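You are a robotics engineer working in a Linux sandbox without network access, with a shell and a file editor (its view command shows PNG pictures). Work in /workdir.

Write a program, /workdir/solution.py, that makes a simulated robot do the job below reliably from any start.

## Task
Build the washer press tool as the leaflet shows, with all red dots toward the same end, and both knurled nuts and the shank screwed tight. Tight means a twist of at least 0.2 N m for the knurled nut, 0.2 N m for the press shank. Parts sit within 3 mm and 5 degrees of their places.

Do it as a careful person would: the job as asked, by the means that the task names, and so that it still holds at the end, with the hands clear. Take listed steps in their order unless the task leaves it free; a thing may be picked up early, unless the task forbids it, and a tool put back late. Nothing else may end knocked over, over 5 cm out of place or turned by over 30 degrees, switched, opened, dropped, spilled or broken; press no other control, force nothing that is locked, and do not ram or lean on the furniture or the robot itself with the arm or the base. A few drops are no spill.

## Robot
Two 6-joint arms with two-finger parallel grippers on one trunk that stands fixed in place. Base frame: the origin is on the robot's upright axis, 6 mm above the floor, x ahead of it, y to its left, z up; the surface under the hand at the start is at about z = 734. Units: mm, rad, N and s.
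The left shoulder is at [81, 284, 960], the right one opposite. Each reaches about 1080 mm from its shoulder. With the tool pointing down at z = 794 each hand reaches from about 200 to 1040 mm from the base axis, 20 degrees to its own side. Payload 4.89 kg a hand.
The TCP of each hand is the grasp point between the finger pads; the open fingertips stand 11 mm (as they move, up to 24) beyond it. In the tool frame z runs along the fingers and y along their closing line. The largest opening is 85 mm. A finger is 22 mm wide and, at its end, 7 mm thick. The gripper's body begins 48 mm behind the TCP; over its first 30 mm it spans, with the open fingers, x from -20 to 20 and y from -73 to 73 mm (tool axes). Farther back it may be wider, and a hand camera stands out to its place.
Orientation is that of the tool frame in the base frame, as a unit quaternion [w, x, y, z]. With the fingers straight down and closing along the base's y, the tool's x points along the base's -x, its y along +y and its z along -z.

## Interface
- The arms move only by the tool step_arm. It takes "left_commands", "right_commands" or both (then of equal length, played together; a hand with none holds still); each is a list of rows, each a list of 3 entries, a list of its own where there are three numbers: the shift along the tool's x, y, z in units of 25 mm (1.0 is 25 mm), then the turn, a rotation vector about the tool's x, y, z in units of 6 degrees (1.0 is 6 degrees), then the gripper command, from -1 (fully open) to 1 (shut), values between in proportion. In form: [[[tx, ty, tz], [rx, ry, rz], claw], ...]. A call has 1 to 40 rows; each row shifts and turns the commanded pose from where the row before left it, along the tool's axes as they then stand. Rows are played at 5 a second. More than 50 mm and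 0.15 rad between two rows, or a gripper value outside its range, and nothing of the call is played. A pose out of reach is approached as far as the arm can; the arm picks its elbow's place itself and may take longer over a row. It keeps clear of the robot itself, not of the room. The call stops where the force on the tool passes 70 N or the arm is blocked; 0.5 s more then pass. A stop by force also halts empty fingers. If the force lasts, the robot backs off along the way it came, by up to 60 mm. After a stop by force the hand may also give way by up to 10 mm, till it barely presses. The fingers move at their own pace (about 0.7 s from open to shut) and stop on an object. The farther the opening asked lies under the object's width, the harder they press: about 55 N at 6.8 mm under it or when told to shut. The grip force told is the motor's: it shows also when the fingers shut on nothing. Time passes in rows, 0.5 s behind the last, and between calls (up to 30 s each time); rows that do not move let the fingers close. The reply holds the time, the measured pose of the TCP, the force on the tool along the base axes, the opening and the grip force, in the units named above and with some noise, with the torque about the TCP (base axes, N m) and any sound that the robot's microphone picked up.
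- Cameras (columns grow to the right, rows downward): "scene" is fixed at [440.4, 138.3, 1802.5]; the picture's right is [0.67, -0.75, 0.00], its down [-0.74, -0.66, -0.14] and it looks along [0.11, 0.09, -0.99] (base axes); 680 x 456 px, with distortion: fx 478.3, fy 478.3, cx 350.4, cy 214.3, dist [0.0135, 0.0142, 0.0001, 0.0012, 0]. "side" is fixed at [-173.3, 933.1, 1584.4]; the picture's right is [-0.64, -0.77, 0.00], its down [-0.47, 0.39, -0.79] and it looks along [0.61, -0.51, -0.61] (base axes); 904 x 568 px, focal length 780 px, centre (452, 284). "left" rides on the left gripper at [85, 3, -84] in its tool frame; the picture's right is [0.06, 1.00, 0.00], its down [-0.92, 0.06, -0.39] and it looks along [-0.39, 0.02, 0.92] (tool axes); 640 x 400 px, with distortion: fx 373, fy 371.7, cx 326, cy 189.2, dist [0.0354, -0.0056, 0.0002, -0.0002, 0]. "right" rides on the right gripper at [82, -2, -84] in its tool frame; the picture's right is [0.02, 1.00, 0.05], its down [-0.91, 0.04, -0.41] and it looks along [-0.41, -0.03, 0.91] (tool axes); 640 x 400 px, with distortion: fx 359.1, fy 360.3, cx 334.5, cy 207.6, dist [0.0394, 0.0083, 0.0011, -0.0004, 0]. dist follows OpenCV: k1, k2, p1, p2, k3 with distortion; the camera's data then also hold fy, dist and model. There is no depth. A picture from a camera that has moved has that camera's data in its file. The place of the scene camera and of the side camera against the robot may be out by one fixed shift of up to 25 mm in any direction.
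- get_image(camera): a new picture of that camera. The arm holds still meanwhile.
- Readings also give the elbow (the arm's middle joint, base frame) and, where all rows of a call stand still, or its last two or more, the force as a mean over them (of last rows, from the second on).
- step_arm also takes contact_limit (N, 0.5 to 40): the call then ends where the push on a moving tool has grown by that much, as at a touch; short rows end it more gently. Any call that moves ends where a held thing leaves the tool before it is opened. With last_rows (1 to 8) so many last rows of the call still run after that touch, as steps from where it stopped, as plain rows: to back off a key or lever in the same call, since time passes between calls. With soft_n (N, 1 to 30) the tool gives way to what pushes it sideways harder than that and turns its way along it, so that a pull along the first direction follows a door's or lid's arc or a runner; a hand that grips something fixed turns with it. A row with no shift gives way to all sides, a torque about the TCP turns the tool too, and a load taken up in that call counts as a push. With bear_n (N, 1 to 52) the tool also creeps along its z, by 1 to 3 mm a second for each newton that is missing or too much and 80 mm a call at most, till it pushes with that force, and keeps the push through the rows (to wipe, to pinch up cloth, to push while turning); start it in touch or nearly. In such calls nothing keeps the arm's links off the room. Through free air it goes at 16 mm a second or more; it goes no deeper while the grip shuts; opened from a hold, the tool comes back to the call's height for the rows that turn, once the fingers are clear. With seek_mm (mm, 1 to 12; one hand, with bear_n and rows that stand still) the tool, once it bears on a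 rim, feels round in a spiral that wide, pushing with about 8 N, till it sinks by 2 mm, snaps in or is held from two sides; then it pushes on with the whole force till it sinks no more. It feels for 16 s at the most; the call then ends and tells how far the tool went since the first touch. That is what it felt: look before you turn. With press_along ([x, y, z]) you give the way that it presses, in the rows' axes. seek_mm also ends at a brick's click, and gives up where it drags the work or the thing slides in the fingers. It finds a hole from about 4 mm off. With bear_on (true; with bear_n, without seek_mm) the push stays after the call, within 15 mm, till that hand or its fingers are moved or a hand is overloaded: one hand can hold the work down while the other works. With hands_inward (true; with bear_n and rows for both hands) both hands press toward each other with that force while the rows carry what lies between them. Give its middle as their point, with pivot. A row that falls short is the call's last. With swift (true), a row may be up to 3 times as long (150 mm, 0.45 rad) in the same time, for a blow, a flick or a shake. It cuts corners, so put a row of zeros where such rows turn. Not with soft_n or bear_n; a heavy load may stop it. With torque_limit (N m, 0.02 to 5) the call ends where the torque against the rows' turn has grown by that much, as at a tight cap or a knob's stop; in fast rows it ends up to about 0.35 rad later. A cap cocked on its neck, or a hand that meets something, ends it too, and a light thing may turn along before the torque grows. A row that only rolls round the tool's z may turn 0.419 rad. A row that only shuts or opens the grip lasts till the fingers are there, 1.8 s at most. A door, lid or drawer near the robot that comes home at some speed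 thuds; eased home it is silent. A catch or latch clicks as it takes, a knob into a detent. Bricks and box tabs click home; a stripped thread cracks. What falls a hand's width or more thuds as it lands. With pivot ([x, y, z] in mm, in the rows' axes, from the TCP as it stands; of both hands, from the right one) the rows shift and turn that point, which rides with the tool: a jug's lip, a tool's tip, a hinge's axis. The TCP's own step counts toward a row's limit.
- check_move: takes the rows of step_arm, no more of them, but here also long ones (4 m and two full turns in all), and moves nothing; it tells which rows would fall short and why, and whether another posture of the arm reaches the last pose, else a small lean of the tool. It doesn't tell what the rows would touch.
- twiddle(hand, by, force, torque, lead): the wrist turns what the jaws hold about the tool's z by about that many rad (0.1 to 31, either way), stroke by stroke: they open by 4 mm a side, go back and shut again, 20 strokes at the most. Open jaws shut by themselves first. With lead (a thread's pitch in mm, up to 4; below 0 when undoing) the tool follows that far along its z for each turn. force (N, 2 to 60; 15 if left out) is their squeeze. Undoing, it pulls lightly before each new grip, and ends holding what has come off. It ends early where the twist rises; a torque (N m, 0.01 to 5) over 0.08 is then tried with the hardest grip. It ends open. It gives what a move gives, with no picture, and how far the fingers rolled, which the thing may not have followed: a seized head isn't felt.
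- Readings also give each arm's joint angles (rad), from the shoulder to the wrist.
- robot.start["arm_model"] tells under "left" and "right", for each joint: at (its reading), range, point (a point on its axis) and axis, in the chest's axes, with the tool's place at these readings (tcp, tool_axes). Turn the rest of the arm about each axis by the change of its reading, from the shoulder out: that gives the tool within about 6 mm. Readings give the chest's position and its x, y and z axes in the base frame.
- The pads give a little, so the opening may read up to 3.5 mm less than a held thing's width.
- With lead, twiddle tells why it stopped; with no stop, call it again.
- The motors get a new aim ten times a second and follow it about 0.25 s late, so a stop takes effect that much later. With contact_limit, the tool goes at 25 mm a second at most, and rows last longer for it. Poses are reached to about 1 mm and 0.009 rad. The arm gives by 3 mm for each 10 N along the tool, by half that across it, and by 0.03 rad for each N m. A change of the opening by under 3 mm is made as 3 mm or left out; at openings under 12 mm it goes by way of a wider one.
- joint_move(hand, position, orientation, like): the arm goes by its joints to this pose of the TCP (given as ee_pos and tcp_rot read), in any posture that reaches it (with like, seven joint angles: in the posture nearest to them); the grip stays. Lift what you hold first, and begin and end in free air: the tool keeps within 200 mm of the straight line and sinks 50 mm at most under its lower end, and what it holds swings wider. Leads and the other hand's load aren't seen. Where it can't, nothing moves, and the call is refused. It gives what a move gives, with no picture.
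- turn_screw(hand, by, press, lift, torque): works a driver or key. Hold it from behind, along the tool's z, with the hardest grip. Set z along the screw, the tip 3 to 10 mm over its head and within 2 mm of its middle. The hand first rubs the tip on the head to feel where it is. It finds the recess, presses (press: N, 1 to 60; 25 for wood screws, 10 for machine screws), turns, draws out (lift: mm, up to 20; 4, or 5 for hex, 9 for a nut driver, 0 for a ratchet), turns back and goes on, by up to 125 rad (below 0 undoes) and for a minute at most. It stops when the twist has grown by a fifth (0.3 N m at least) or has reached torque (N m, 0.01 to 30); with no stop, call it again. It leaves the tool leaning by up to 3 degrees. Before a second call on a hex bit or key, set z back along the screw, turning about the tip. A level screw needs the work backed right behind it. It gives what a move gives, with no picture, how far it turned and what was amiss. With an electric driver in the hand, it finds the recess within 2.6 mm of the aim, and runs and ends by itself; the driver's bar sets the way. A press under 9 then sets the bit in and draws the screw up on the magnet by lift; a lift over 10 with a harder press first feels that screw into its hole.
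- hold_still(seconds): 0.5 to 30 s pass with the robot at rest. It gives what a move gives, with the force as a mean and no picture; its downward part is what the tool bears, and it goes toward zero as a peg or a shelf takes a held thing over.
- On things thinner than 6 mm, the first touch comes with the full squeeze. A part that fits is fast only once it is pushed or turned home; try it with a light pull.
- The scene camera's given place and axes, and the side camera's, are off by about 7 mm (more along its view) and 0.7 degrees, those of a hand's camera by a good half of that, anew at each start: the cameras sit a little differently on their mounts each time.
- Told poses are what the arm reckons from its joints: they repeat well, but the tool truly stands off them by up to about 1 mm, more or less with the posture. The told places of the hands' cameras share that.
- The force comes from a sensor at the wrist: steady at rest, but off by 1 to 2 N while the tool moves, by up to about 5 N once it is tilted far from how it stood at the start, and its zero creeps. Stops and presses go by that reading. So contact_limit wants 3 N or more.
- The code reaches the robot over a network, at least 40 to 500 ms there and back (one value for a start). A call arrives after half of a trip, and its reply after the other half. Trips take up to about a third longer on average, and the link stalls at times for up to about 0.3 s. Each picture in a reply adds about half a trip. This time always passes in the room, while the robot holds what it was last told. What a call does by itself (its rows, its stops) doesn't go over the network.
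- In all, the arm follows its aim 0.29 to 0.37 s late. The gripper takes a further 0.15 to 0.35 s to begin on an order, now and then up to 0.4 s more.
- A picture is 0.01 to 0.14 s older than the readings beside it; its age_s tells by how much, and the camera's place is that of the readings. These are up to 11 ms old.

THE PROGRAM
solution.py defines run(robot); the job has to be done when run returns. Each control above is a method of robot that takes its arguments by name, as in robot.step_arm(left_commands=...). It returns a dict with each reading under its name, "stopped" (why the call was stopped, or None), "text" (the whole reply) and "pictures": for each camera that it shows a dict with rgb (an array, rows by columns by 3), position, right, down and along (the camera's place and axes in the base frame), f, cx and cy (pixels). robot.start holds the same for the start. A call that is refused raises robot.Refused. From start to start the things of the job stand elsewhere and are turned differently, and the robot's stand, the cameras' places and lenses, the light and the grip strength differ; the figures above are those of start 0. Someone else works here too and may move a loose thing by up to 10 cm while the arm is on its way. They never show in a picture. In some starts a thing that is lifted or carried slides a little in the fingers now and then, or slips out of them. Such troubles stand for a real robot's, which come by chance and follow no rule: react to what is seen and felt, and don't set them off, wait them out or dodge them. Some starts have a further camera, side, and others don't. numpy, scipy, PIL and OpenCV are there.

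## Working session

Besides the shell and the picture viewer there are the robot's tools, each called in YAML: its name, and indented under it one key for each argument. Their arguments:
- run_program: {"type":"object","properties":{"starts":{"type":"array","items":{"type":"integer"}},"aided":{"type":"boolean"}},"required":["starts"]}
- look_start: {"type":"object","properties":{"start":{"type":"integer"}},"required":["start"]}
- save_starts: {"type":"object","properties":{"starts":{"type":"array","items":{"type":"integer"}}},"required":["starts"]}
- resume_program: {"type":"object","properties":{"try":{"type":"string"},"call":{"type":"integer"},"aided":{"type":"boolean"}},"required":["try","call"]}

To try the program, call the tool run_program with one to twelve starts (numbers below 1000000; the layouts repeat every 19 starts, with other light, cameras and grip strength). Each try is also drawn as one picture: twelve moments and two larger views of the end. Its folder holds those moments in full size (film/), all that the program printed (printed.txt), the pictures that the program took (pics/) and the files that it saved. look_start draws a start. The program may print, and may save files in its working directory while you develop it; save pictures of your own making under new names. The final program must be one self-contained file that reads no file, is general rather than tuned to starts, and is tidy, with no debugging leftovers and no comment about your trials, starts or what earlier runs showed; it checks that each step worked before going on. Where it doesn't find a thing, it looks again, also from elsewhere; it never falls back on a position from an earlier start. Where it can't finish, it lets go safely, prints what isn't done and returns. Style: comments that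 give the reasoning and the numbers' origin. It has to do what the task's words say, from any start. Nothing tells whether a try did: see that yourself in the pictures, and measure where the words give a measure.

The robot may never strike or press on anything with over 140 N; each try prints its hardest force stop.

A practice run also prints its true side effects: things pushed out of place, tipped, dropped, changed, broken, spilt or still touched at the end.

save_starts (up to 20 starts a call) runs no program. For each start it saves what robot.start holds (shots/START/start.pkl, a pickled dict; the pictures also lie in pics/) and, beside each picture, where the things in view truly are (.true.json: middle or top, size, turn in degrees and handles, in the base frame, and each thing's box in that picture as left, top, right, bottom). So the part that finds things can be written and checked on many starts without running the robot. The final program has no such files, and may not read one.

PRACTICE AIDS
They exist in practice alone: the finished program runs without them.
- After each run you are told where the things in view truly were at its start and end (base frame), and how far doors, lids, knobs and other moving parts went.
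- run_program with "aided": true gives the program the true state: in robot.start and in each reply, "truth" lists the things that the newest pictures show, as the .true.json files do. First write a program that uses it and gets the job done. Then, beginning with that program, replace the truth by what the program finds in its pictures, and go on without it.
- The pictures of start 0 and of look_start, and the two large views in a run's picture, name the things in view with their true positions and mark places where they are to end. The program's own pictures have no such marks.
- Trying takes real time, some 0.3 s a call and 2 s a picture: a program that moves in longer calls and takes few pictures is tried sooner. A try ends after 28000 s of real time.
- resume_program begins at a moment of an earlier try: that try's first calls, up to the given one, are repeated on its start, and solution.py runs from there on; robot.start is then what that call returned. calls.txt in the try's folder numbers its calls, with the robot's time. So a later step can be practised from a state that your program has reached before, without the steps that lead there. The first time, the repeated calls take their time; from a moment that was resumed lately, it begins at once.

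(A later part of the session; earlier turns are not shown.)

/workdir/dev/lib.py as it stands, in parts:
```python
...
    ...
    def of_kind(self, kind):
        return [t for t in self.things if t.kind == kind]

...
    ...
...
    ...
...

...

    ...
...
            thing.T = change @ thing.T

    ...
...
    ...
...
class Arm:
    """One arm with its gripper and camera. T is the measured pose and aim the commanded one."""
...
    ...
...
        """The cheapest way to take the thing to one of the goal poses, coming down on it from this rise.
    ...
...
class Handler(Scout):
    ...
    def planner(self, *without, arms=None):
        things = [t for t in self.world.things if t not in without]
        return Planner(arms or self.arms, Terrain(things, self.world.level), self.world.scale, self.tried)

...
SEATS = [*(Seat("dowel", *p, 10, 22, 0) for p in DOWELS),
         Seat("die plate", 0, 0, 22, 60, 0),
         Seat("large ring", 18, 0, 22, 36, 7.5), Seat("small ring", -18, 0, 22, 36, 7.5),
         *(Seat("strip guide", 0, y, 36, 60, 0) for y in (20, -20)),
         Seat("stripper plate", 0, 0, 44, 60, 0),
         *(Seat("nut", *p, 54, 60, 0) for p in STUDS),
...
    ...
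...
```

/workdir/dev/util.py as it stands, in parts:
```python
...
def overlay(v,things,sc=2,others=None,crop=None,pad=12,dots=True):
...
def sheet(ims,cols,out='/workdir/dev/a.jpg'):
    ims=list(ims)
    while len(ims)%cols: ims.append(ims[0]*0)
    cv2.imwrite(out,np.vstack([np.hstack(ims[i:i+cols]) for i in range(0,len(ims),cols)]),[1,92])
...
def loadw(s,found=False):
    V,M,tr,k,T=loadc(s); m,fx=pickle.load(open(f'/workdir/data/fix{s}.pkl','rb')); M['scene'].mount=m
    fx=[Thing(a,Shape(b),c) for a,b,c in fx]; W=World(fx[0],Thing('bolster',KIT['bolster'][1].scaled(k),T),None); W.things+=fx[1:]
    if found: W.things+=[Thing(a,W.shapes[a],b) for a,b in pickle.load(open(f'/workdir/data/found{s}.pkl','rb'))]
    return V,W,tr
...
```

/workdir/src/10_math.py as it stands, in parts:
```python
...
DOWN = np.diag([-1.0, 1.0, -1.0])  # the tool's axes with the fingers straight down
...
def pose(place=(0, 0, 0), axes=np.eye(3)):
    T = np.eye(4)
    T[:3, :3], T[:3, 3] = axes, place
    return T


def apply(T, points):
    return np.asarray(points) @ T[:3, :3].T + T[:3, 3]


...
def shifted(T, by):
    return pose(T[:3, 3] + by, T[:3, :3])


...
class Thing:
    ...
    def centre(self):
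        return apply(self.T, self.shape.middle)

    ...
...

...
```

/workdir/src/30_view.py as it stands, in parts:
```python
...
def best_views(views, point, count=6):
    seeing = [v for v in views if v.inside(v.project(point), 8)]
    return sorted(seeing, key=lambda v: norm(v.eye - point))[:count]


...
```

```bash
        note("take", thing.kind, arm.side, "cost", plan.cost, "at", thing.centre, "tilt", np.degrees(np.arccos(min(1, thing.axis[2]))), "lean", np.degrees(np.arccos(min(1, -plan.tool[2, 2]))))
        self.clasp(plan, thing)
        world.things.remove(thing)
        arm.load = thing.at(inv(arm.T) @ thing.T)
        self.learn_load(arm, arm.look())
        # The heaviest part weighs under 12 N; a harder pull means that something hangs on.
        if arm.feel(arm.within_reach(shifted(arm.aim, 30 * Z)), 5, 25):
            if arm.holding:
                self.release(arm)
            raise Mishap(f"the {thing.kind} did not come along")
        return plan

    def clasp(self, plan, thing):
        """Close the fingers on a thing, after a last look from just above it."""
        arm, tool, closing = plan.arm, plan.tool, plan.tool[:3, 1]
        self.tried.append(tool)
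        arm.opening = opening_for(plan.width)
        above = shifted(tool, 30 * unit(Z - closing * closing[2]))
        self.travel(arm, above)
        arm.settle(above)
        view, others = arm.look(), self.world.besides(thing)
        seen = fit(thing, [view], others)
        note("last look", seen.centre - thing.centre, match(seen, [view], others))
        if match(seen, [view], others) < 0.7 * POOR_MATCH or norm(seen.centre - thing.centre) > 2.5:
            raise Mishap(f"the {thing.kind} has moved")
        if arm.feel(tool, 5, 6) and norm((arm.T - tool)[:3, 3]) > 1.5:
            raise Mishap(f"the fingers met something beside the {thing.kind}")
        arm.grip(plan.width - 8)  # the full squeeze needs 6.8 mm
        note("gripped", arm.width - plan.width, arm.force)
        if not (arm.holding and -4.5 < arm.width - plan.width < 2.5):
            raise Mishap(f"the fingers closed to {arm.width:.0f} mm, which is not the {thing.kind}'s width")

    def fit_load(self, arm, view, start, sigma, reaches=CLOSE):
        """The held thing's pose in the tool frame, fitted from this start, and its match."""
        pads = arm.T @ pose(15 * Z)
        seen = fit(arm.load.at(arm.T @ start), [view], self.world.things, reaches, sigma, pads)
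        return inv(arm.T) @ seen.T, match(seen, [view], self.world.things)

    def learn_load(self, arm, view):
        """Measure the thing just gripped, and note by how much a fit that allows sliding errs on it."""
        arm.load.T = self.fit_load(arm, view, arm.load.T, GRIPPED)[0]
        free, arm.load_match = self.fit_load(arm, view, arm.load.T, SLIDING)
        arm.load_bias = free @ inv(arm.load.T)
        note("load", arm.load.T[:3, 3], "bias", (free - arm.load.T)[:3, 3], arm.load_match)

    def check_load(self, arm, view):
        """Measure how the thing sits in the fingers now."""
        if not arm.holding:
            raise Mishap(f"the {arm.load.kind} slipped out of the fingers")
        expected = arm.load_bias @ arm.load.T
        T, quality = self.fit_load(arm, view, expected, SLIDING)
        note("load now", arm.load.at(T).centre - arm.load.at(expected).centre, np.degrees(rotvec(T @ inv(expected)))[1], quality)
        if quality < 0.9 * arm.load_match:
            starts = [shifted(turned(expected, pitch * Y, 15 * Z), (x, 0, z))
                      for x, z, pitch in product((-6, 0, 6), (-5, 0, 5, 10), (-0.4, -0.2, 0, 0.2, 0.4))]
            far = max((self.fit_load(arm, view, s, SLIDING, (14, 10) + CLOSE) for s in starts), key=lambda f: f[1])
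            note("load far", arm.load.at(far[0]).centre - arm.load.at(expected).centre, np.degrees(rotvec(far[0] @ inv(expected)))[1], far[1])
            if far[1] > 1.15 * quality:
                T, quality = far
        if norm(arm.load.at(T).outline - arm.load.at(expected).outline, axis=1).mean() > 1.5:
            arm.load.T = inv(arm.load_bias) @ T
            note("SLID")
        arm.load.T = self.fit_load(arm, view, arm.load.T, GRIPPED)[0]

    def release(self, arm, thing=None):
        self.world.things.append(thing or arm.held)
        arm.load = None
        arm.grip(opening_for(arm.width))
        arm.move(arm.within_reach(shifted(arm.aim, 35 * Z)), step=10)

    def set_down(self, arm, goal):
        self.travel(arm, shifted(goal @ inv(arm.load.T), 25 * Z))
        self.check_load(arm, arm.look())
        tool = goal @ inv(arm.load.T)
        arm.move(shifted(tool, 20 * Z), step=10)
        if not arm.feel(shifted(tool, 5 * Z), 5, 6):
            arm.feel(shifted(tool, -8 * Z), 1, 4)
        note("set down", arm.load.kind, arm.held.centre, (arm.T - tool)[:3, 3])
        self.release(arm)

    def free_hands(self):
        """After a mishap: note what was dropped, put down what is still held, and open the fingers."""
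        for arm in self.arms:
            if arm.load and not arm.holding:
                self.world.lost.append(arm.held.centre)
                arm.load = None
            if arm.load:
                planner = self.planner()
                goals = (planner.leave(arm, self.world.rests_aside(arm.held, self.arms, upright)) for upright in (True, False))
                goal = next((G for G in goals if G is not None), None)
                if goal is None:
                    arm.feel(shifted(arm.aim, -200 * Z), 5, 6)
                    self.release(arm)
                else:
                    self.set_down(arm, goal)
            elif arm.opening < arm.width - 1:
                arm.grip(opening_for(arm.width))

    def move_aside(self, thing):
        """Stand a thing on free bench; if it can't be turned that far at once, lay it there on its side."""
        for upright in (True, False):
            goals = self.world.rests_aside(thing, self.arms, upright)
            plan = self.take([thing], lambda planner, t: planner.transfer(t, goals, 30))
            if plan:
                self.set_down(plan.arm, plan.goal)
                return True
        return False

    def make_ready(self, thing):
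        """Bring a thing one step nearer to being taken as its seat needs: move it, or else a neighbour."""
        if self.move_aside(thing):
            return
        goals = self.world.rests_aside(thing, self.arms, True)
        near = sorted((t for t in self.world.loose() if t is not thing), key=lambda t: t.distance(thing.centre))[:4]
        for group in [[t] for t in near] + [near]:
            if self.planner(thing, *group).transfer(thing, goals, 30) and any(self.move_aside(t) for t in group):
                return
        raise Mishap(f"the fingers can't get at the {thing.kind}")

    def bring_near(self, threads):
        """Pull the bolster by a stud until an upright hand can work at each of these points above it."""
        world, bolster = self.world, self.world.bolster

        def strain(T):
            return max(min(arm.strain(pose(point, DOWN)) for arm in self.arms) for point in apply(T, threads))

        if strain(bolster.T) < 0.85:
            return
        arm = self.nearest_arm(bolster.centre)
        if not world.track_bolster(self.two_looks(arm, bolster.centre, pose(axes=DOWN))):
            self.regain_bolster(arm)
        stud, way, end, blockers = min(world.pulls(), key=lambda pull: norm(pull.way) + 60 * len(pull.blockers)
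                                       + 60 * max(strain(pull.end), 0.4) + 1000 * max(strain(pull.end), 0.75)
                                       + 40 * (norm(pull.way) > 46))  # it should stay within 5 cm of its place
        note("pull", way, strain(bolster.T), strain(end), [t.kind for t in blockers])
        for thing in blockers:
            self.move_aside(thing)
        plan = self.planner(bolster).transfer(stud, [shifted(stud.T, way)], 30)
        if plan is None:
            raise Mishap("the bolster stands out of reach")
        self.clasp(plan, bolster)
        plan.arm.feel(shifted(plan.arm.aim, way), 3, 35)
        world.move_bolster(end)
        plan.arm.grip(opening_for(plan.width))
        if not world.track_bolster(self.two_looks(plan.arm, bolster.centre, plan.tool)):
            self.regain_bolster(plan.arm)


E
cat > src/80_job.py <<'E'
# ---------------------------------------------------------------------------
# The job
# ---------------------------------------------------------------------------

# The leaflet's steps 2 to 13: each part's place on the bolster, the height of its underside
# where it first meets what it goes into or over, and how far short of home the fingers must let go.
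Seat = namedtuple("Seat", "kind x y z entry short")
SEATS = [*(Seat("dowel", *p, 10, 22, 0) for p in DOWELS),
         Seat("die plate", 0, 0, 22, 60, 0),
         Seat("large ring", 18, 0, 22, 36, 7.5), Seat("small ring", -18, 0, 22, 36, 7.5),
         *(Seat("strip guide", 0, y, 36, 60, 0) for y in (20, -20)),
         Seat("stripper plate", 0, 0, 44, 60, 0),
         *(Seat("nut", *p, 54, 60, 0) for p in STUDS),
         *(Seat("pillar", *p, 4, 22, 0) for p in PILLARS),
         *(Seat("spring", *p, 22, 114, 0) for p in PILLARS),
         Seat("punch plate", 0, 0, 82, 114, 0),
         Seat("large punch", 18, 0, 45, 100, 4.5), Seat("small punch", -18, 0, 45, 100, 4.5),
         Seat("backing plate", 0, 0, 100, 124, 0),
         Seat("shank", 0, 0, 116, 124, 0)]
LEADS = {"nut": 1.25, "shank": 1.5}  # the pitches of M8 and M10
TORQUE = 0.35  # N m; well over the 0.2 asked for, and about what the pads can pass on
# Where to aim on each try, along and across the hand. The chamfers catch about a mm, and the camera
# on the hand judges less well along its own line of sight.
AIMS = [(0, 0), (0, 0), (1, 0), (-1, 0), (0, 1), (0, -1), (2, 0), (-2, 0)]


class Job(Handler):
    def build(self):
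        self.survey()
        for seat in SEATS:
            self.mount(seat)

    def mount(self, seat):
        """Get one part into its seat, beginning anew from what is seen whenever something goes wrong."""
        world, trouble = self.world, f"the {seat.kind} could not be taken as its seat needs"
        self.tried.clear()
        for _ in range(12):
            try:
                self.free_hands()
                if seat not in world.built:
                    self.advance(seat)
                if seat in world.built:
                    return self.inspect(seat)
            except (Mishap, self.robot.Refused) as mishap:
                trouble = str(mishap)
                note("MISHAP", trouble)
        raise Mishap(trouble)

    def advance(self, seat):
        world = self.world
        if not world.built or seat.kind in LEADS:
            # The TCP stands up to 45 mm above the end of a thread.
            self.bring_near([world.scale * np.array([s.x, s.y, s.entry + 45]) for s in SEATS
                             if s.kind in LEADS and (s == seat or not world.built)])
        things = self.search(seat.kind)
        plan = self.take(things, partial(self.plan_seat, seat))
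        if plan:
            self.insert(plan, seat)
        else:
            self.make_ready(min(things, key=lambda t: norm(t.centre - world.bolster.centre)))

    def plan_seat(self, seat, planner, thing):
        """A plan that ends with the red dot toward the bolster's. A pin held aslant may be let go early."""
        shape, way = thing.shape, seat.entry - seat.z
        spins = np.radians(np.arange(0, 360, 10 if shape.round else 180 if shape.dot is None else 360))
        for short in [seat.short] + [0.65 * way] * (shape.round and seat.kind not in LEADS):
            goals = [self.world.home(seat) @ pose(self.world.scale * short * Z, rot(a * Z)) for a in spins]
            plan = planner.transfer(thing, goals, self.world.scale * (way - short) + 12, square=seat.kind in LEADS)
            if plan:
                return plan
        return None

    def insert(self, plan, seat):
        """Bring the held part over its seat, measure both in one picture, lower it and let go."""
        arm, world = plan.arm, self.world
        entry = world.scale * (seat.entry - seat.z)
        short = arm.load.at(plan.goal).centre[2] - arm.load.at(world.home(seat)).centre[2]
        fitting = inv(world.home(seat)) @ shifted(plan.goal, -short * Z)

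        def above(gap):
            return shifted(world.home(seat) @ fitting, (entry + gap) * Z) @ inv(arm.load.T)

        self.travel(arm, arm.within_reach(above(20)))
        for along, across in AIMS:
            view = arm.look()
            self.check_load(arm, view)
            if not world.track_bolster([view], hidden_by=[arm.held]):
                self.regain_bolster(arm)
                self.travel(arm, arm.within_reach(above(20)))
                continue
            if seat.kind in LEADS and (norm(arm.load.T[:2, 3]) > 1.8 or norm(arm.load.axis[:2]) > 0.04):
                raise Mishap(f"the {seat.kind} sits askew in the fingers")
            sideways = arm.T[:3, 1]
            arm.settle(shifted(above(4), along * np.cross(sideways, Z) + across * sideways))
            if self.lower(arm, seat, entry, short):
                break
            if arm.feel(above(10), 5, 15) and arm.holding:  # it is in far enough to stick
                break
        else:
            raise Mishap(f"the {seat.kind} did not go into its seat")
        stuck = self.height(arm.held, seat) > short + 2
        if seat.kind in LEADS:
            self.screw(arm, seat)
        world.built[seat] = arm.load.at(world.home(seat) @ fitting)
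        self.release(arm, world.built[seat])
        if seat.kind == "dowel" or stuck and seat.kind not in LEADS:
            self.press(seat)

    def height(self, thing, seat):
        return thing.centre[2] - thing.at(self.world.home(seat)).centre[2]

    def lower(self, arm, seat, entry, short):
        """Lower the held part, slowly through the entry. Returns whether it got to where it may be let go."""
        def down_to(height, step, limit):
            return arm.feel(shifted(arm.aim, (height - self.height(arm.held, seat)) * Z), step, limit)

        free = arm.force
        note("above", local(self.world.home(seat), arm.held.T[:3, 3]), "entry", entry, free)
        if seat.kind in LEADS:
            down_to(entry - 4, 1, 5)
            note("touch", local(self.world.home(seat), arm.held.T[:3, 3]))
            return bool(arm.play([], 5, bear_n=10, seek_mm=3)) and arm.holding
        for height, step, limit in ((max(entry - 6, short), 1, 6), (short - 1.5, 4, 10)):
            if down_to(height, step, limit) and self.height(arm.held, seat) > short + 1.5:
                note("touch", local(self.world.home(seat), arm.held.T[:3, 3]))
                arm.push(14)  # the pads slip from about 24 N on
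                note("pushed", local(self.world.home(seat), arm.held.T[:3, 3]), arm.held.axis[:2] * 57.3, arm.force - free)
                arm.relax(free)
                if self.height(arm.held, seat) > height + 1:
                    break
        if not arm.holding:
            raise Mishap(f"the {seat.kind} slipped out of the fingers")
        note("end", local(self.world.home(seat), arm.held.T[:3, 3]), arm.force - free)
        return self.height(arm.held, seat) < (entry - 2.5 if arm.load.shape.round else short + 3)

    def screw(self, arm, seat):
        """Run the part down its thread until the twist is there. If that comes early, it sits cocked: undo it."""
        def twiddle(by, **options):
            reply = self.robot.twiddle(hand=arm.side, by=by, lead=float(np.copysign(LEADS[seat.kind], by)), **options)
            arm.read(reply)
            arm.aim, arm.opening = arm.T, arm.width
            note("twiddled", local(self.world.home(seat), arm.held.T[:3, 3]), arm.held.axis[:2] * 57.3, arm.width)
            return reply["stopped"] or ""

        squeeze = arm.opening
        for _ in range(7):
            stopped = twiddle(31, torque=TORQUE)
            twist = re.search(r"([\d.]+) N m", stopped)
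            if "torque asked" in stopped or twist and float(twist[1]) > 0.27:
                break
        if self.height(arm.held, seat) > 4:
            twiddle(-12)
            arm.grip(squeeze)
            raise Mishap(f"the {seat.kind} did not run down its thread")

    def press(self, seat):
        """Push a part home with the fingertips, which straddle the pillar or stud that stands through it."""
        thing, entry = self.world.built[seat], self.world.scale * (seat.entry - seat.z)
        opening = {"spring": 19, "punch plate": 16, "backing plate": 16}.get(seat.kind, 0)
        top = apply(self.world.home(seat), (thing.shape.size[2] if thing.shape.round else thing.shape.boxes[0, 3]) * Z)
        arm, tool = self.planner(thing).touch(top, opening, entry + 10)
        if arm is None:
            return
        self.travel(arm, shifted(tool, (entry + 15) * Z))
        arm.grip(opening)
        if arm.feel(shifted(tool, -4 * Z), 3, 4):
            for _ in range(4):
                note("press", (arm.T - tool)[:3, 3])
                before = arm.T[2, 3]
                arm.push(52 if thing.shape.round else 30)
                if arm.T[2, 3] < tool[2, 3] or arm.T[2, 3] > before - 0.2:
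                    break
        note("pressed", (arm.T - tool)[:3, 3], arm.force)
        arm.move(arm.within_reach(shifted(arm.aim, 40 * Z)), step=10)

    def inspect(self, seat):
        """See that a part is home, and press it if it stands high. One that stays out counts as loose again."""
        world, thing = self.world, self.world.built[seat]
        for presses_left in (2, 1, 0):
            arm = min(self.arms, key=lambda a: norm(a.T[:3, 3] - thing.centre))
            views = self.two_looks(arm, thing.centre, arm.T)
            if not world.track_bolster(views):
                self.regain_bolster(arm)
                views = self.two_looks(arm, thing.centre, arm.T)
            lifts = np.arange(0, world.scale * (seat.entry - seat.z) + 2, 3)
            seen, quality = world.measure([thing.at(shifted(thing.T, lift * Z)) for lift in lifts], views, world.besides(thing))
            off = seen.centre - thing.centre
            note("SEATED", seat.kind, off, np.degrees(rotvec(seen.T @ inv(thing.T))), quality)
            if quality > POOR_MATCH and norm(off) < 2.2:  # 3 mm are allowed, and the cameras err by up to 0.8
                return
            if quality < POOR_MATCH or norm(off[:2]) > 4 or seat.kind in LEADS or not presses_left:
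                break
            self.press(seat)
        del world.built[seat]
        thing.T = seen.T
        world.update(thing, views)
        raise Mishap(f"the {seat.kind} is not in its seat")

    def withdraw(self):
        """Put down whatever is held and take both hands out of the way."""
        for _ in range(3):
            with suppress(Mishap, self.robot.Refused):
                self.free_hands()
                for arm in self.arms:
                    self.park(arm)
                return


def run(robot):
    job = Job(robot)
    try:
        job.build()
        print("The washer press tool is built.")
    except (Mishap, robot.Refused) as mishap:
        left = [seat.kind for seat in SEATS if job.world is None or seat not in job.world.built]
        print(f"Not finished: {mishap}. Not in place: {', '.join(left) or 'nothing'}.")
    finally:
        job.withdraw()
E
python3 - <<'E'
import sys; sys.path.insert(0,'/workdir/dev')
from ed import edit
edit('src/10_math.py','from collections import namedtuple\n','import re\nfrom collections import namedtuple\nfrom contextlib import suppress\n',
'''    def at(self, T):
''','''    @property
    def outline(self):
        return apply(self.T, self.shape.edges[0])

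    def at(self, T):
''',
'''        self.round = len(self.boxes) == 0
''','''        self.round = len(self.boxes) == 0
        self.reversible = len(b) == 1 and dot is None  # the same either way up
        self.flip = pose(self.size[2] * Z, rot(np.pi * X))
''')
edit('src/20_parts.py','BOARD, RAIL =','PARTS = [kind for kind in KIT if kind != "bolster" and "socket" not in kind]\nBOARD, RAIL =')
edit('src/30_view.py','''LOOSE = np.array([20, 20, 20, 0.3, 0.3, 0.3])
''','''UPRIGHT = np.array([20, 20, 5, 1e-4, 1e-4, 0.3])
LOOSE = np.array([20, 20, 20, 0.3, 0.3, 0.3])
CLOSE = (6, 4, 3, 2, 1.5)  # pixels to search for edges in a close picture, round by round; 6 are about 3 mm
''')
edit('src/35_bench.py','Shape([(20, ends.mean(), 0, 330, 40, np.ptp(ends) + 20)])','Shape([(80, ends.mean(), 0, 330, 160, np.ptp(ends) + 20)])')
edit('src/40_find.py',
('class World:','    def find(self'),'''# A thing that is there matches by 0.5 to 0.85; the same outline on bare bench or wood by 0.25 at most.
FAIR_MATCH, POOR_MATCH = 0.48, 0.35


class Finder:
    """The things known on the bench, and the search for those still missing."""

    def __init__(self, bench, bolster, leaflet):
        self.bench, self.bolster, self.level = bench, bolster, bench.T[2, 3]
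        self.scale = bolster.shape.size[0] / KIT["bolster"][1].size[0]
        self.shapes = {kind: shape.scaled(self.scale) for kind, (_, shape) in KIT.items()}
        self.things = [bolster] + [leaflet] * (leaflet is not None)
        self.doubts = []  # spots where the last wide search left edges unexplained

    def of_kind(self, kind):
        return [t for t in self.things if t.kind == kind]

    def besides(self, thing):
        return [t for t in self.things if t is not thing]

    def missing(self, kinds):
        return [kind for kind in kinds if len(self.of_kind(kind)) < KIT[kind][0]]

''',
'def find(self, kinds, views, low, high):','def find(self, kinds, views, low, high, close=False):',
'''                for kind, tip in product(self.missing(group), tips):''','''                for kind, tip in product(self.missing(group), tips):''',
'''                self.accept(trials, views, LOOSE if any(tips) else RESTING)
''','''                self.accept(trials, views, LOOSE if any(tips) else RESTING, CLOSE if close else CLOSE[1:])
        if not close:
            self.note_doubts(sheets, low, high)

    def note_doubts(self, sheets, low, high):
        spots, busy = map(np.concatenate, zip(*self.busy_spots(sheets, [sheet.busy() for sheet in sheets], low, high, 20)))
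        busy *= np.all([t.distance(spots + 5 * Z) > 8 for t in self.things if t.kind in KIT], axis=0)
        self.doubts = []
        while self.missing(PARTS) and busy.any() and len(self.doubts) < 6:
            self.doubts.append(spots[busy.argmax()])
            busy[norm(spots - self.doubts[-1], axis=1) < 50] = 0
''',
('    def tiles(self','        tiles = []'),'''    def busy_spots(self, sheets, maps, low, high, height):
        """For each level top, the spots with unexplained edges at their foot or this high above, and how many."""
''',
'''        tiles = []
        for support''','''        for support''',
('            spots = spots[(support.distance','    def rests'),'''            keep = (support.distance(spots) < 8) & (busy > 0.1)  # a spring, the plainest part, gives 0.14
            spots, busy, keep = spots[keep], busy[keep], keep[keep]
            for other in self.things:
                if other.kind == "leaflet":
                    keep &= ~other.shape.hides(local(other.T, 9999 * Z), local(other.T, spots), 0)
                elif other is not support and "socket" not in other.kind:
                    keep &= other.distance(spots + 5 * Z) > (-4.5 if other.kind == "board" else 0)
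            yield spots[keep], busy[keep]

    def tiles(self, sheets, maps, low, high, height):
        """The busy spots in patches so small that a camera sees a part alike on all spots of one."""
        fine = level_grid((-1.5, -1.5), (2, 2), 1.5, 0).reshape(-1, 1, 3)
        for spots, _ in self.busy_spots(sheets, maps, low, high, height):
            patch = (spots // 45) @ (1, 1000, 0)
            yield from ((spots[patch == n] + fine).reshape(-1, 3) for n in np.unique(patch))

''',
'if tip > 2 and len(shape.rods) == 1:  # both ends are alike','if tip > 2 and shape.reversible:',
'''            axes = rot(spin * Z) @ rot(tip * Y)
''','''            axes = rot(spin * Z) @ rot(tip * (Y if shape.round else X))
''',
'def accept(self, trials, views, sigma):','def accept(self, trials, views, sigma, reaches=CLOSE[1:]):',
'self.things, sigma=sigma))','self.things, reaches, sigma))',
'if m > 0.35]\n            matches = [m for m in matches if m > 0.35]','if m > POOR_MATCH]\n            matches = [m for m in matches if m > POOR_MATCH]',
'            best.q = max(matches)\n','            note("found", best.kind, best.centre, best.axis, max(matches)) if len(views) < 20 or max(matches) < .52 else 0\n',
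'''        for group, tips in ((rounds, [0]), (["strip guide"], [0]), (["shank"], [90]), (parts, [90, 180]),
                            (parts, [30, 60, 120, 150])):''','''        plates = [kind for kind in kinds if kind not in rounds]
        for group, tips in ((rounds, [0]), (["strip guide"], [0]), (["shank"], [90]), (parts, [90, 180]),
                            (parts, [30, 60, 120, 150]), (plates, [0, 90, 180, 270])):''',
'''np.arange(0, (1 + shape.round) * np.pi, 6 / shape.size.max())''','''np.arange(0, (2 - (kind == "strip guide")) * np.pi, 6 / shape.size.max())''',
'\n\nFAIR_MATCH = 0.48\n','\n\n')
open('/workdir/src/45_world.py','w').write('''Pull = namedtuple("Pull", "stud way end blockers")


class World(Finder):
    """What is known of the bench and of everything on it, as the work goes on."""

    def __init__(self, bench, bolster, leaflet):
        super().__init__(bench, bolster, leaflet)
        self.built = {}  # seat: the thing that sits there
        self.lost = []  # where things were last seen that have not been looked for yet
        self.spots = self.room = None  # spots of bare mat, and how far the mat is bare around each

    def start_over(self, views):
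        """Forget all that is loose, and find it in pictures of the whole bench."""
        eyes = np.array([view.eye for view in views])
        low, high = eyes.min(0) - 100, eyes.max(0) + (250, 100, 0)
        self.things = [self.bolster, *self.built.values(), *self.of_kind("leaflet"),
                       *find_boards(views, self.bench, low, high, BOARD * self.scale)]
        self.find(list(KIT), views, low, high)
        grid = level_grid(low, high, 5.0, self.level)
        bare = cv2.medianBlur(np.uint8(census(views, grid, is_mat) > 0.5), 3)
        room = 5 * cv2.distanceTransform(np.pad(bare, 1), cv2.DIST_L2, 5)[1:-1, 1:-1]
        self.spots, self.room = grid[room > 15], room[room > 15]

    def loose(self, kind=None):
        return [t for t in self.things if t.kind in ([kind] if kind else PARTS) and t not in self.built.values()]

    def home(self, seat):
        return self.bolster.T @ pose(self.scale * np.array([seat.x, seat.y, seat.z]))

    def top_near(self, points, distance):
        """The height of the tallest thing, the leaflet apart, within this distance of any of the points."""
        outlines = np.vstack([t.outline for t in self.things if t.kind != "leaflet"])
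        near = np.any([norm((outlines - point)[:, :2], axis=1) < distance for point in points], axis=0)
        return outlines[near, 2].max(initial=self.level)

    @staticmethod
    def measure(guesses, views, others):
        """The best fit from any of these guesses, and its match. The first wins unless another is clearly better.

        A tilt that moves no edge by 1.8 mm is within the cameras' error, and is taken for none.
        """
        found = []
        for guess in guesses:
            seen = fit(guess, views, others, CLOSE, LOOSE)
            tilt = swing(seen.axis, np.sign(seen.axis[2]) * Z)
            if norm(tilt) * seen.shape.radius < 1.8:
                seen = fit(seen.at(turned(seen.T, tilt, seen.centre)), views, others, CLOSE[1:], UPRIGHT)
            found.append((seen, match(seen, views, others)))
        best = max(found, key=lambda f: f[1])
        note("measure", guess.kind, found[0][0].centre - guesses[0].centre, np.array([f[1] for f in found[:6]]))
        return best if best[1] > found[0][1] + 0.04 else found[0]

    def update(self, thing, views):
        """Measure a loose thing again, also which way up it is. Returns whether it is still there."""
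        flips = [thing.at(thing.T @ thing.shape.flip)] * (thing.kind in ("nut", "shank"))
        seen, quality = self.measure([thing] + flips, views, self.besides(thing))
        if quality < POOR_MATCH:
            self.things.remove(thing)
            self.lost.append(thing.centre)
            return False
        thing.T = seen.T @ thing.shape.flip if thing.shape.reversible and seen.axis[2] < -0.5 else seen.T
        return True

    def move_bolster(self, T):
        change = T @ inv(self.bolster.T)
        for thing in [self.bolster, *self.built.values()]:
            thing.T = change @ thing.T

    def track_bolster(self, views, guess=None, hidden_by=()):
        """Follow the bolster, which slides easily, with all that is on it. Returns whether the views show it."""
        before = self.bolster.T
        self.move_bolster(before if guess is None else guess)
        others = self.besides(self.bolster) + list(hidden_by)
        fits = [fit(self.bolster, views, others, reaches + CLOSE, UPRIGHT) for reaches in ((), (20, 14, 10))]
        quality, seen = max(((match(t, views, others), t) for t in fits), key=lambda f: f[0])
        note("bolster", (seen.T - before)[:3, 3], np.degrees(rotvec(seen.T @ inv(before))[2]), quality)
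        there = quality > 0.42 and abs(seen.T[2, 3] - self.level) < 4
        self.move_bolster(seen.T if there else before)
        return there

    def moved_bolster(self, views):
        """The bolster's likeliest pose after a move of up to 12 cm and a quarter turn."""
        sheets = [Sheet(view, self.level) for view in views]
        spots = level_grid((-120, -120), (121, 121), 2.5, 0).reshape(-1, 3)
        turns = [self.bolster.at(turned(self.bolster.T, a * Z, self.bolster.centre)) for a in np.arange(-0.8, 0.8, 0.03)]
        return max((best_shift(thing, spots, sheets) for thing in turns), key=lambda f: f[0])[1].T

    def pulls(self):
        """The ways to drag the bolster by a stud, roughly toward the robot, and the parts in each way."""
        size, height = self.bolster.shape.size, self.shapes["dowel"].size[2]
        near = [(t, t.outline) for t in self.besides(self.bolster) if t not in self.built.values()]
        for (x, y), angle in product(self.scale * np.array(STUDS), np.arange(-1.2, 1.3, 0.2)):
            stud = Thing("dowel", self.shapes["dowel"], self.bolster.T @ pose((x, y, size[2] - height)))
            T, step = self.bolster.T, rot(angle * Z) @ (-5, 0, 0)
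            for n in range(1, 30):
                # Pulled off its middle it trails round; its friction acts about 90 mm from the middle.
                lever = T[:3, :3] @ (x, y, 0)
                T = shifted(turned(T, np.cross(lever, step) / (lever @ lever + 90 ** 2), T[:3, 3] + lever), step)
                met = [t for t, outline in near if self.bolster.at(T).distance(outline).min() < 4]
                if any(t.kind not in PARTS for t in met):
                    break
                yield Pull(stud, n * step, T, met)

    def rests_aside(self, thing, arms, upright):
        """Poses for a thing, upright or on its side, at a few roomy spots that both arms reach."""
        room = np.min([self.room] + [t.distance(self.spots + 5 * Z) for t in self.things], axis=0)
        reach = np.max([norm((self.spots - arm.base)[:, :2], axis=1) for arm in arms], axis=0)
        score = (np.minimum(room, thing.shape.radius + 50) - 0.4 * np.maximum(reach - 820, 0)
                 - 0.02 * norm(self.spots - thing.centre, axis=1) - 1000 * (room < thing.shape.radius + 5))
        goals = []
        for _ in range(3):
            spot = self.spots[score.argmax()]
            score[norm(self.spots - spot, axis=1) < 40] -= 50
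            for tip, spin in product([0 * X] if upright else [X, -X, Y, -Y], np.radians(np.arange(0, 360, 15))):
                if thing.shape.round and not upright and abs(thing.axis[2]) < 0.99:
                    axes = rot(swing(thing.axis, unit(thing.axis * (1, 1, 0)))) @ thing.T[:3, :3]
                else:
                    axes = rot(np.pi / 2 * tip)
                posed = thing.at(pose(axes=rot(spin * Z) @ axes))
                goals.append(shifted(posed.T, spot - (*posed.centre[:2], posed.outline[:, 2].min())))
        return goals


''')
edit('src/50_arm.py',
'''def tool_axes(''','''# The underside of a wrist joint's housing, with 15 mm to spare.
WRIST = 75 * np.array([rot(a * Z) @ rot(b * Y) @ -Z for a in np.arange(0, 6.2, 0.2) for b in np.arange(0.1, 1.6, 0.2)])


def tool_axes(''',
'''        self.load = None  # the thing in the fingers, posed in the tool frame
''','''        self.load = None  # the thing in the fingers, posed in the tool frame
        self.load_match = self.load_bias = None  # how it looked when it was gripped
''',
'''    def strain(self, T):''','''    def body(self, T, points):
        """These points of the hand, and points on the wrist, at a tool pose."""
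        return np.vstack([apply(T, points), (self.wrist(T)[1][:, None] + WRIST).reshape(-1, 3)])

    def strain(self, T):''',
'''    def play(self''','''    def path(self, route, step=40):
        return [T for a, b in zip(route, route[1:]) if not np.allclose(a, b) for T in self.line(a, b, step)]

    def play(self''',
'self.play([T for a, b in zip((self.aim, *goals), goals) for T in self.line(a, b, step)])','self.play(self.path((self.aim, *goals), step))',
'''    def relax(self''','''    def push(self, force):
        """Push straight down, giving way sideways: the arm bends outward under load, and a side force jams a pin."""
        self.play([], 8, bear_n=force, soft_n=1.5, press_along=(-self.T[2, :3]).tolist())

    def relax(self''',
'''    @property
    def held(self):''','''    @property
    def holding(self):
        return self.width > self.opening + 2.5

    @property
    def held(self):''')
edit('src/60_plan.py',
'''            outline = apply(thing.T, thing.shape.edges[0])
''','''            outline = thing.outline
''',
('    def tightness(','        cells = self.cells(points)'),'''    def tightness(self, points):
        """A cost for the least sideways room around these points; infinite where they would touch."""
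''',
('# The underside of a wrist','# Where the pads'),'',
('    shape, (x, y, z) = thing.shape','    found = []'),'''    shape, axes = thing.shape, thing.T[:3, :3].T
    z = thing.axis
    around = [rot(a * z) @ axes[0] for a in np.radians(np.arange(0, 360, 10))]
    handles = []  # cost, point, width, depths, closing lines, up
    if not shape.round:
        half, v = shape.halves[0], np.abs(axes[:, 2]).argmax()
        up = np.sign(axes[v, 2]) * np.eye(3)[v]
        point = shape.mids[0] + up * max(0, half[v] - 15)
        handles += [(4 * (k == 0), point, 2 * half[k], [min(half[v] - 1.7, 6)], [s * axes[k]], up @ axes)
                    for k, s in product(range(3), (1, -1)) if k != v and 2 * half[k] < 77]
        handles += [(5, (a, b, top - 10), d, [8], around, z) for a, b, _, top, d in shape.rods if z[2] > 0.5]
    elif z[2] > 0.99:
        height, below = scale * np.array(HANDLES[thing.kind])
        handles.append((0, height * Z, shape.size[0], [below, 0.6 * below], around, z))
    else:
        length = shape.size[2]
        width = shape.rods[0, 4] if "punch" in thing.kind else shape.size[0]
        if z[2] < -0.99:
            handles.append((0, min(length / 2, 18) * Z, width, [min(length / 2 - 1.7, 8)], around[::9], -z))
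        else:
            deepest = min(10, width / 2 - 1.2)
            handles += [(cost, share * length * Z, width, [deepest, 0.6 * deepest], [s * unit(np.cross(z, Z))], Z)
                        for (cost, share), s in product([(0, 0.5), (1, 0.68), (1, 0.32)][:1 + 2 * (length > 30)], (1, -1))]
''',
('def plan_transfer',None),'''class Planner:
    """Chooses the arm and the hand's pose: within reach, clear of all else, and as upright as can be."""

    def __init__(self, arms, terrain, scale, tried):
        self.arms, self.terrain, self.scale, self.tried = arms, terrain, scale, tried

    def easiest(self, arm, tools, points, rise, bound=np.inf):
        """Cost and index of the best tool pose under a bound; the hand must also reach this rise above it."""
        costs = []
        for n, T in enumerate(tools):
            if T[2, 2] < -0.48 and (strain := max(arm.strain(T), arm.strain(shifted(T, rise * Z)))) < 0.93:
                repeats = sum(norm((T - old)[:3, 3]) < 20 and norm((T - old)[:3, :3]) < 0.5 for old in self.tried)
                costs.append((strain + 0.15 * abs(arm.wrist(T)[2]) + 8 * (1 + T[2, 2]) + 1.5 * repeats, n))
        best = np.inf, None
        for cost, n in sorted(costs):
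            if cost < bound and (cost := cost + self.terrain.tightness(arm.body(tools[n], points))) < bound:
                best, bound = (cost, n), cost
        return best

    def transfer(self, thing, goals, rise, square=False):
        """The cheapest way to take the thing to one of the goal poses, coming down on it from this rise.

        With square, the tool's z must run along the part's own axis, as for screwing it on.
        """
        if thing.shape.reversible and thing.axis[2] < 0.8:
            goals = goals + [G @ thing.shape.flip for G in goals]
        best = Plan(np.inf, None, None, None, None)
        for grasp, arm in product(grasps(thing, self.scale), self.arms):
            if grasp.cost >= best.cost:
                break
            tools, points = list(grasp.tools()), hand_points(round(grasp.width), round(opening_for(grasp.width) + 1))
            hold = inv(tools[0]) @ thing.T
            if square and (norm(hold[:2, 3]) > 0.1 or hold[2, 2] > -0.9999):
                continue
            if thing.distance(apply(tools[0], points[points[:, 2] < -47])).min() < 2:
                continue
            taking, n = self.easiest(arm, tools, points, 35, best.cost - grasp.cost)
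            if n is not None:
                ends = np.array(goals) @ inv(thing.T) @ tools[n]
                leaving, m = self.easiest(arm, ends, points, rise, best.cost - grasp.cost - taking)
                if m is not None:
                    best = Plan(grasp.cost + taking + leaving, arm, tools[n], grasp.width, goals[m])
        return best if best.arm else None

    def leave(self, arm, goals):
        """The best of these poses for the thing that the arm holds."""
        points = hand_points(round(arm.width), round(opening_for(arm.width) + 1))
        n = self.easiest(arm, np.array(goals) @ inv(arm.load.T), points, 30)[1]
        return None if n is None else goals[n]

    def touch(self, point, opening, rise):
        """An arm and a pose with its fingertips on a point; the arm already nearer is preferred."""
        tools = [pinch(point, rot(yaw * Z) @ Y, Z, opening, lean, 0.1, 0)
                 for yaw, lean in product(np.radians(np.arange(0, 360, 10)), (0, 0.15, -0.15, 0.3, -0.3))]
        options = [(np.inf, None, None)]
        for arm in self.arms:
            cost, n = self.easiest(arm, [shifted(T, 2 * Z) for T in tools], hand_points(opening, opening), rise)
            if n is not None:
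                options.append((cost + norm(arm.T[:3, 3] - point) / 1000 + 5 * norm(tools[n][:2, 2]), arm, tools[n]))
        return min(options, key=lambda option: option[0])[1:]


''')
edit('dev/wrap.py',"for c in (Shape, Thing, Camera, View, World, Arm, Job, Seat, Plan)","for c in (Shape, Thing, Camera, View, World, Arm, Job, Seat, Plan)",
"'bear_n' in k):","'seek_mm' in k) and 'changed by as much' not in (r.get('stopped') or ''):")
edit('dev/util.py',"import lib\n","import lib\nlib.note=lambda *a: VERBOSE and print(*a)\nVERBOSE=[]\n",
"W=World(fx[0],Thing('bolster',KIT['bolster'][1].scaled(k),T));","W=World(fx[0],Thing('bolster',KIT['bolster'][1].scaled(k),T),None);")
E
cat > dev/build.sh <<'E'
#!/bin/bash
# concatenates src/ into dev/lib.py (and solution.py with "sol" + extra files, or "final" without the notes)
cd /workdir; cat src/*.py > dev/lib.py
if [ "$1" = sol ]; then shift; cat dev/lib.py "$@" > solution.py; fi
if [ "$1" = final ]; then grep -v -E '^\s*note\(' dev/lib.py > solution.py; fi
python3 -m py_compile solution.py dev/lib.py
E
dev/build.sh; cat dev/t8.py dev/t5.py
```

```text
from util import *
SE=[('dowel',33,20,10,22),('dowel',-33,-20,10,22),('die plate',0,0,22,60),('large ring',18,0,22,36),('small ring',-18,0,22,36),('strip guide',0,20,36,60),('strip guide',0,-20,36,60),('stripper plate',0,0,44,60),('nut',33,-20,54,60),('nut',-33,20,54,60),('pillar',64,0,2,22),('pillar',-64,0,2,22),('spring',64,0,22,112),('spring',-64,0,22,112),('punch plate',0,0,82,112),('large punch',18,0,45,100),('small punch',-18,0,45,100),('backing plate',0,0,100,124),('shank',0,0,116,124)]
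for s in map(int,sys.argv[1:]):
    V,W,tr=loadw(s,True); A=[Arm(FakeRobot,h) for h in ('left','right')]; k=W.scale; done=[]; out=''; t0=time.time()
    for kind,x,y,z,e in SE:
        rel=7 if 'ring' in kind else 4.5 if kind.endswith('punch') else 0
        G=W.bolster.T@pose(k*np.array([x,y,z+rel])); sh=W.shapes[kind]
        goals=[G@pose(axes=rot(a*Z)) for a in (np.radians(np.arange(0,360,10)) if sh.round else [0,np.pi] if sh.dot is None else [0])]
        P=[]
        for t in W.of_kind(kind):
            if t in done: continue
            p=plan_transfer(t,goals,(e-z-rel)*k+10,A,Terrain([o for o in W.things if o is not t],W.level),k,kind in('nut','shank')); P.append((p.cost if p else 99,p,t))
        if not P: continue
        c,p,t=min(P,key=lambda x:x[0])
        if c>2: out+=f' {kind}:'+(f'{p.arm.side[0]}{c:.1f}/{np.degrees(np.arccos(min(1,-p.tool[2,2]))):.0f}' if p else 'X')
        t.T=G; done.append(t)
    print(s,'%.0fs'%(time.time()-t0),out,flush=True)
from util import *
for s in map(int,sys.argv[1:]):
    V,W,tr=loadw(s); views=[v for v in V if v.tag=='survey']; t0=time.time(); n=len(W.things)
    P=np.array([v.eye for v in views]); W.find(list(KIT),views,P.min(0)-60,P.max(0)+[250,100,0])
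    bad=[(x['name'],round(d,1)) for x in tr for d in [min([norm(t.centre-x['centre']) for t in W.of_kind(NAME.get(x['name'],x['name']))]+[99])] if d>2.5]
    print(s,'%.1fs'%(time.time()-t0),'missing',W.missing(KIT),'bad',bad,'low',[(t.kind,round(float(t.q),2)) for t in W.things[n:] if t.q<.55],'tilted',[(t.kind,round(np.degrees(np.arccos(min(1,t.axis[2])))),round(float(t.q),2)) for t in W.things[n:] if t.axis[2]<.999],flush=True)
    pickle.dump([(t.kind,t.T) for t in W.things[n:]],open(f'../data/found{s}.pkl','wb'))
```

```bash
cd /workdir && cat > dev/t8.py <<'E'
from util import *
for s in map(int,sys.argv[1:]):
    V,W,tr=loadw(s,True); J=Job(FakeRobot); J.world=W; k=W.scale; out=''; t0=time.time()
    views=[v for v in V if v.tag=='survey']; keep=W.things; W.find=lambda *a:0; W.start_over(views); W.things=keep
    th=[k*np.array([q.x,q.y,q.entry+45]) for q in SEATS if q.kind in LEADS]
    strain=lambda T:max(min(a.strain(pose(p,DOWN)) for a in J.arms) for p in apply(T,th))
    D=lambda p:f'{p.arm.side[0]}{p.cost:.1f}/{np.degrees(np.arccos(min(1,-p.tool[2,2]))):.0f}' if p else 'X'
    if strain(W.bolster.T)>=.85:
        P=min(W.pulls(),key=lambda pull: norm(pull.way)+60*len(pull.blockers)+60*max(strain(pull.end),.4)+1000*max(strain(pull.end),.75)+40*(norm(pull.way)>46))
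        out+=f' PULL {P.way} {strain(W.bolster.T):.2f}>{strain(P.end):.2f} {[t.kind for t in P.blockers]} {D(J.planner(W.bolster).transfer(P.stud,[shifted(P.stud.T,P.way)],30))}'; W.move_bolster(P.end)
    for seat in SEATS:
        for _ in range(3):
            P=[(p.cost if p else 99,p,t) for t in W.loose(seat.kind) for p in [J.plan_seat(seat,J.planner(t),t)]]
            if not P: break
            c,p,t=min(P,key=lambda x:x[0])
            if c>2.5: out+=f' {seat.kind}:'+D(p)
            if p:
                t.T=W.home(seat); W.built[seat]=t
                if seat.kind=='dowel' or seat.short:
                    a,T=J.planner(t).touch(apply(t.T,t.shape.size[2]*Z),0,30)
                    if a is None or T[2,2]>-.999: out+=f' press-{seat.kind}:{a and T[2,2].round(2)}'
                break
            for up in (True,False):
                p=J.planner(t).transfer(t,W.rests_aside(t,J.arms,up),30); out+=' aside:'+D(p)
                if p: t.T=p.goal; out+=str(t.centre[:2].round()); break
    print(s,'%.0fs'%(time.time()-t0),out,flush=True)
E
cd dev; export OMP_NUM_THREADS=1; (timeout 550 python3 t8.py 0 1 2 3 4 5 6 7 8 9 > o1.txt 2>&1 &) ; timeout 550 python3 t8.py 17 16 10 11 12 13 14 15 18 > o2.txt 2>&1; sleep 15; cat o1.txt o2.txt
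```

```text
0 10s  press-large ring:-0.99 small ring:r3.9/0 press-small ring:-0.99 strip guide:l3.4/0 nut:X aside:l2.3/15[519. 142.] press-large punch:-0.99 press-small punch:-0.99 shank:X aside:l10.5/38[494. 242.]
1 18s  large ring:X aside:X aside:X large ring:X aside:X aside:X large ring:X aside:X aside:X large punch:r2.6/15 press-large punch:-0.99 press-small punch:-0.99 shank:X aside:X aside:X shank:X aside:X aside:X shank:X aside:X aside:X
2 7s  press-large ring:-0.99 press-large punch:-0.99 press-small punch:-0.99 backing plate:r4.4/2 shank:X aside:r8.9/38[571. -90.]
3 8s  press-large ring:-0.99 press-small ring:-0.99 press-large punch:-0.99 press-small punch:-0.99 backing plate:X aside:X aside:X backing plate:X aside:X aside:X backing plate:X aside:X aside:X shank:X aside:r8.5/30[ 591. -108.]
4 9s  nut:X aside:r5.0/7[647.   1.] press-large punch:-0.99 press-small punch:-0.99 shank:X aside:l8.8/38[612.  36.]
5 7s  press-large ring:-0.99 press-small ring:-0.99 nut:X aside:r1.1/8[587. -31.] press-large punch:-0.99 press-small punch:-0.99 backing plate:l4.4/1 shank:X aside:l8.8/38[587.  14.]
6 10s  punch plate:l10.5/12 press-large punch:-0.99 press-small punch:-0.99 backing plate:X aside:X aside:X backing plate:X aside:X aside:X backing plate:X aside:X aside:X shank:X aside:r6.6/30[552. -71.]
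7 9s  spring:l2.6/15 press-large punch:-0.99 press-small punch:-0.99 shank:X aside:X aside:r1.1/8[614. 180.] shank:X aside:l8.7/30[634. -15.]
8 14s  PULL [-41.45  17.52   0.  ] 1.60>0.58 [] r0.7/7 press-dowel:-0.99 die plate:X aside:X aside:X die plate:X aside:X aside:X die plate:X aside:X aside:X press-large ring:-0.96 small ring:r2.6/8 press-small ring:-0.99 nut:X aside:r2.5/15[732.  48.] spring:l2.5/15 spring:r4.5/22 press-large punch:-0.99 small punch:r4.8/23 press-small punch:-0.99 shank:X aside:X aside:r3.5/0[732.  48.] shank:X aside:r7.8/30[687. -92.]
17 17s  PULL [-18.42  -7.79   0.  ] 0.97>0.42 [] r0.6/7 press-dowel:-0.99 press-small ring:-0.99 nut:X aside:r5.2/30[694. 109.] nut:X aside:X aside:X nut:X aside:X aside:X nut:X aside:X aside:X punch plate:X aside:l8.5/23[779. 439.] press-large punch:-0.99 press-small punch:-0.99 shank:X aside:r8.9/30[699.  69.]
16 10s  PULL [-20.63  14.12   0.  ] 0.94>0.38 [] r0.3/0 press-dowel:-0.99 press-large ring:-0.99 nut:X aside:r1.1/0[692.  68.] spring:r3.4/15 punch plate:l2.5/10 large punch:r3.0/15 press-large punch:-0.99 small punch:r3.7/15 press-small punch:-0.99 shank:X aside:l9.6/30[697.  93.]
10 7s  press-large ring:-0.99 press-small ring:-0.99 press-large punch:-0.99 press-small punch:-0.99 shank:X aside:l11.1/30[ 504. -186.]
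11 7s  punch plate:l5.0/0 press-large punch:-0.99 press-small punch:-0.99 shank:X aside:l8.6/30[ 518. -197.]
12 7s  press-large ring:-0.99 press-large punch:-0.99 press-small punch:-0.99 shank:X aside:r8.7/30[578.  55.]
13 7s  press-large ring:-0.99 press-small ring:-0.99 nut:X aside:r1.5/8[658. 125.] press-large punch:-0.99 press-small punch:-0.99 shank:X aside:l10.5/38[623.  95.]
14 9s  press-small ring:-0.99 press-large punch:-0.99 press-small punch:-0.99 shank:X aside:r9.6/30[581. 185.]
15 7s  press-large ring:-0.99 press-small ring:-0.99 nut:X aside:r6.2/15[ 595. -127.] punch plate:l6.0/7 press-large punch:-0.99 press-small punch:-0.99 shank:X aside:r8.9/38[585. -72.]
18 12s  press-dowel:-0.99 dowel:r3.6/0 press-small ring:-0.99 spring:r3.2/15 press-large punch:-0.99 small punch:r2.6/7 press-small punch:-0.99 backing plate:X aside:X aside:X backing plate:X aside:X aside:X backing plate:X aside:X aside:X shank:X aside:r8.5/30[675.   4.]
```

```bash
cd /workdir && cat > dev/t9.py <<'E'
from util import *
ims=[]
for s,kind in ((1,'large ring'),(1,'shank'),(3,'backing plate'),(6,'backing plate'),(18,'backing plate'),(8,'die plate'),(17,'nut'),(7,'shank')):
    V,W,tr=loadw(s,True); A=[Arm(FakeRobot,h) for h in ('left','right')]
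    t=max(W.of_kind(kind),key=lambda t:min(norm(t.centre-a.base) for a in A))
    print(s,kind,t.centre,'bottom',t.outline[:,2].min()-W.level,t.axis,[int(norm((t.centre-a.base)[:2])) for a in A],[b.T[2,3]-W.level for b in W.of_kind('board')])
    v=best_views([v for v in V if v.tag=='survey'],t.centre)[1]
    ims.append(overlay(v,[t]+W.of_kind('board'),crop=400,pad=70,others=W.things)[::-1,::-1])
sheet(ims,4)
E
cd dev; OMP_NUM_THREADS=1 timeout 200 python3 t9.py
```

```text
1 large ring [ 940.88 -234.47  763.07] bottom 11.445729001037762 [ 0. -0.  1.] [1097, 900] [np.float64(12.36330547480452), np.float64(12.36330547480452)]
1 shank [954.91 -85.64 757.25] bottom -0.13125807296989933 [ 0.67 -0.74 -0.02] [1027, 955] [np.float64(12.36330547480452), np.float64(12.36330547480452)]
3 backing plate [541.06 447.52 738.18] bottom -1.1964232706718576 [ 0. -0.  1.] [481, 992] [np.float64(11.665818083840918), np.float64(11.665818083840918)]
6 backing plate [633.67 222.48 758.92] bottom 10.928138524982955 [ 0.01 -0.01  1.  ] [606, 861] [np.float64(12.375455852294408), np.float64(12.375455852294408)]
18 backing plate [752.88 399.98 757.07] bottom 10.484690620345418 [0.   0.01 1.  ] [692, 1073] [np.float64(12.38769479279847), np.float64(12.38769479279847)]
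8 die plate [852.93 412.87 773.92] bottom 20.230577528273557 [0. 0. 1.] [792, 1150] [np.float64(12.388684169330077), np.float64(12.388684169330077)]
17 nut [1021.98 -121.27  752.01] bottom -0.01447389889654005 [-0. -0.  1.] [1103, 1007] [np.float64(12.377601024047976), np.float64(12.377601024047976)]
7 shank [885.67  -0.11 757.67] bottom 0.7780770933587746 [0.93 0.36 0.01] [926, 926] [np.float64(12.3831679682894), np.float64(12.3831679682894)]
```

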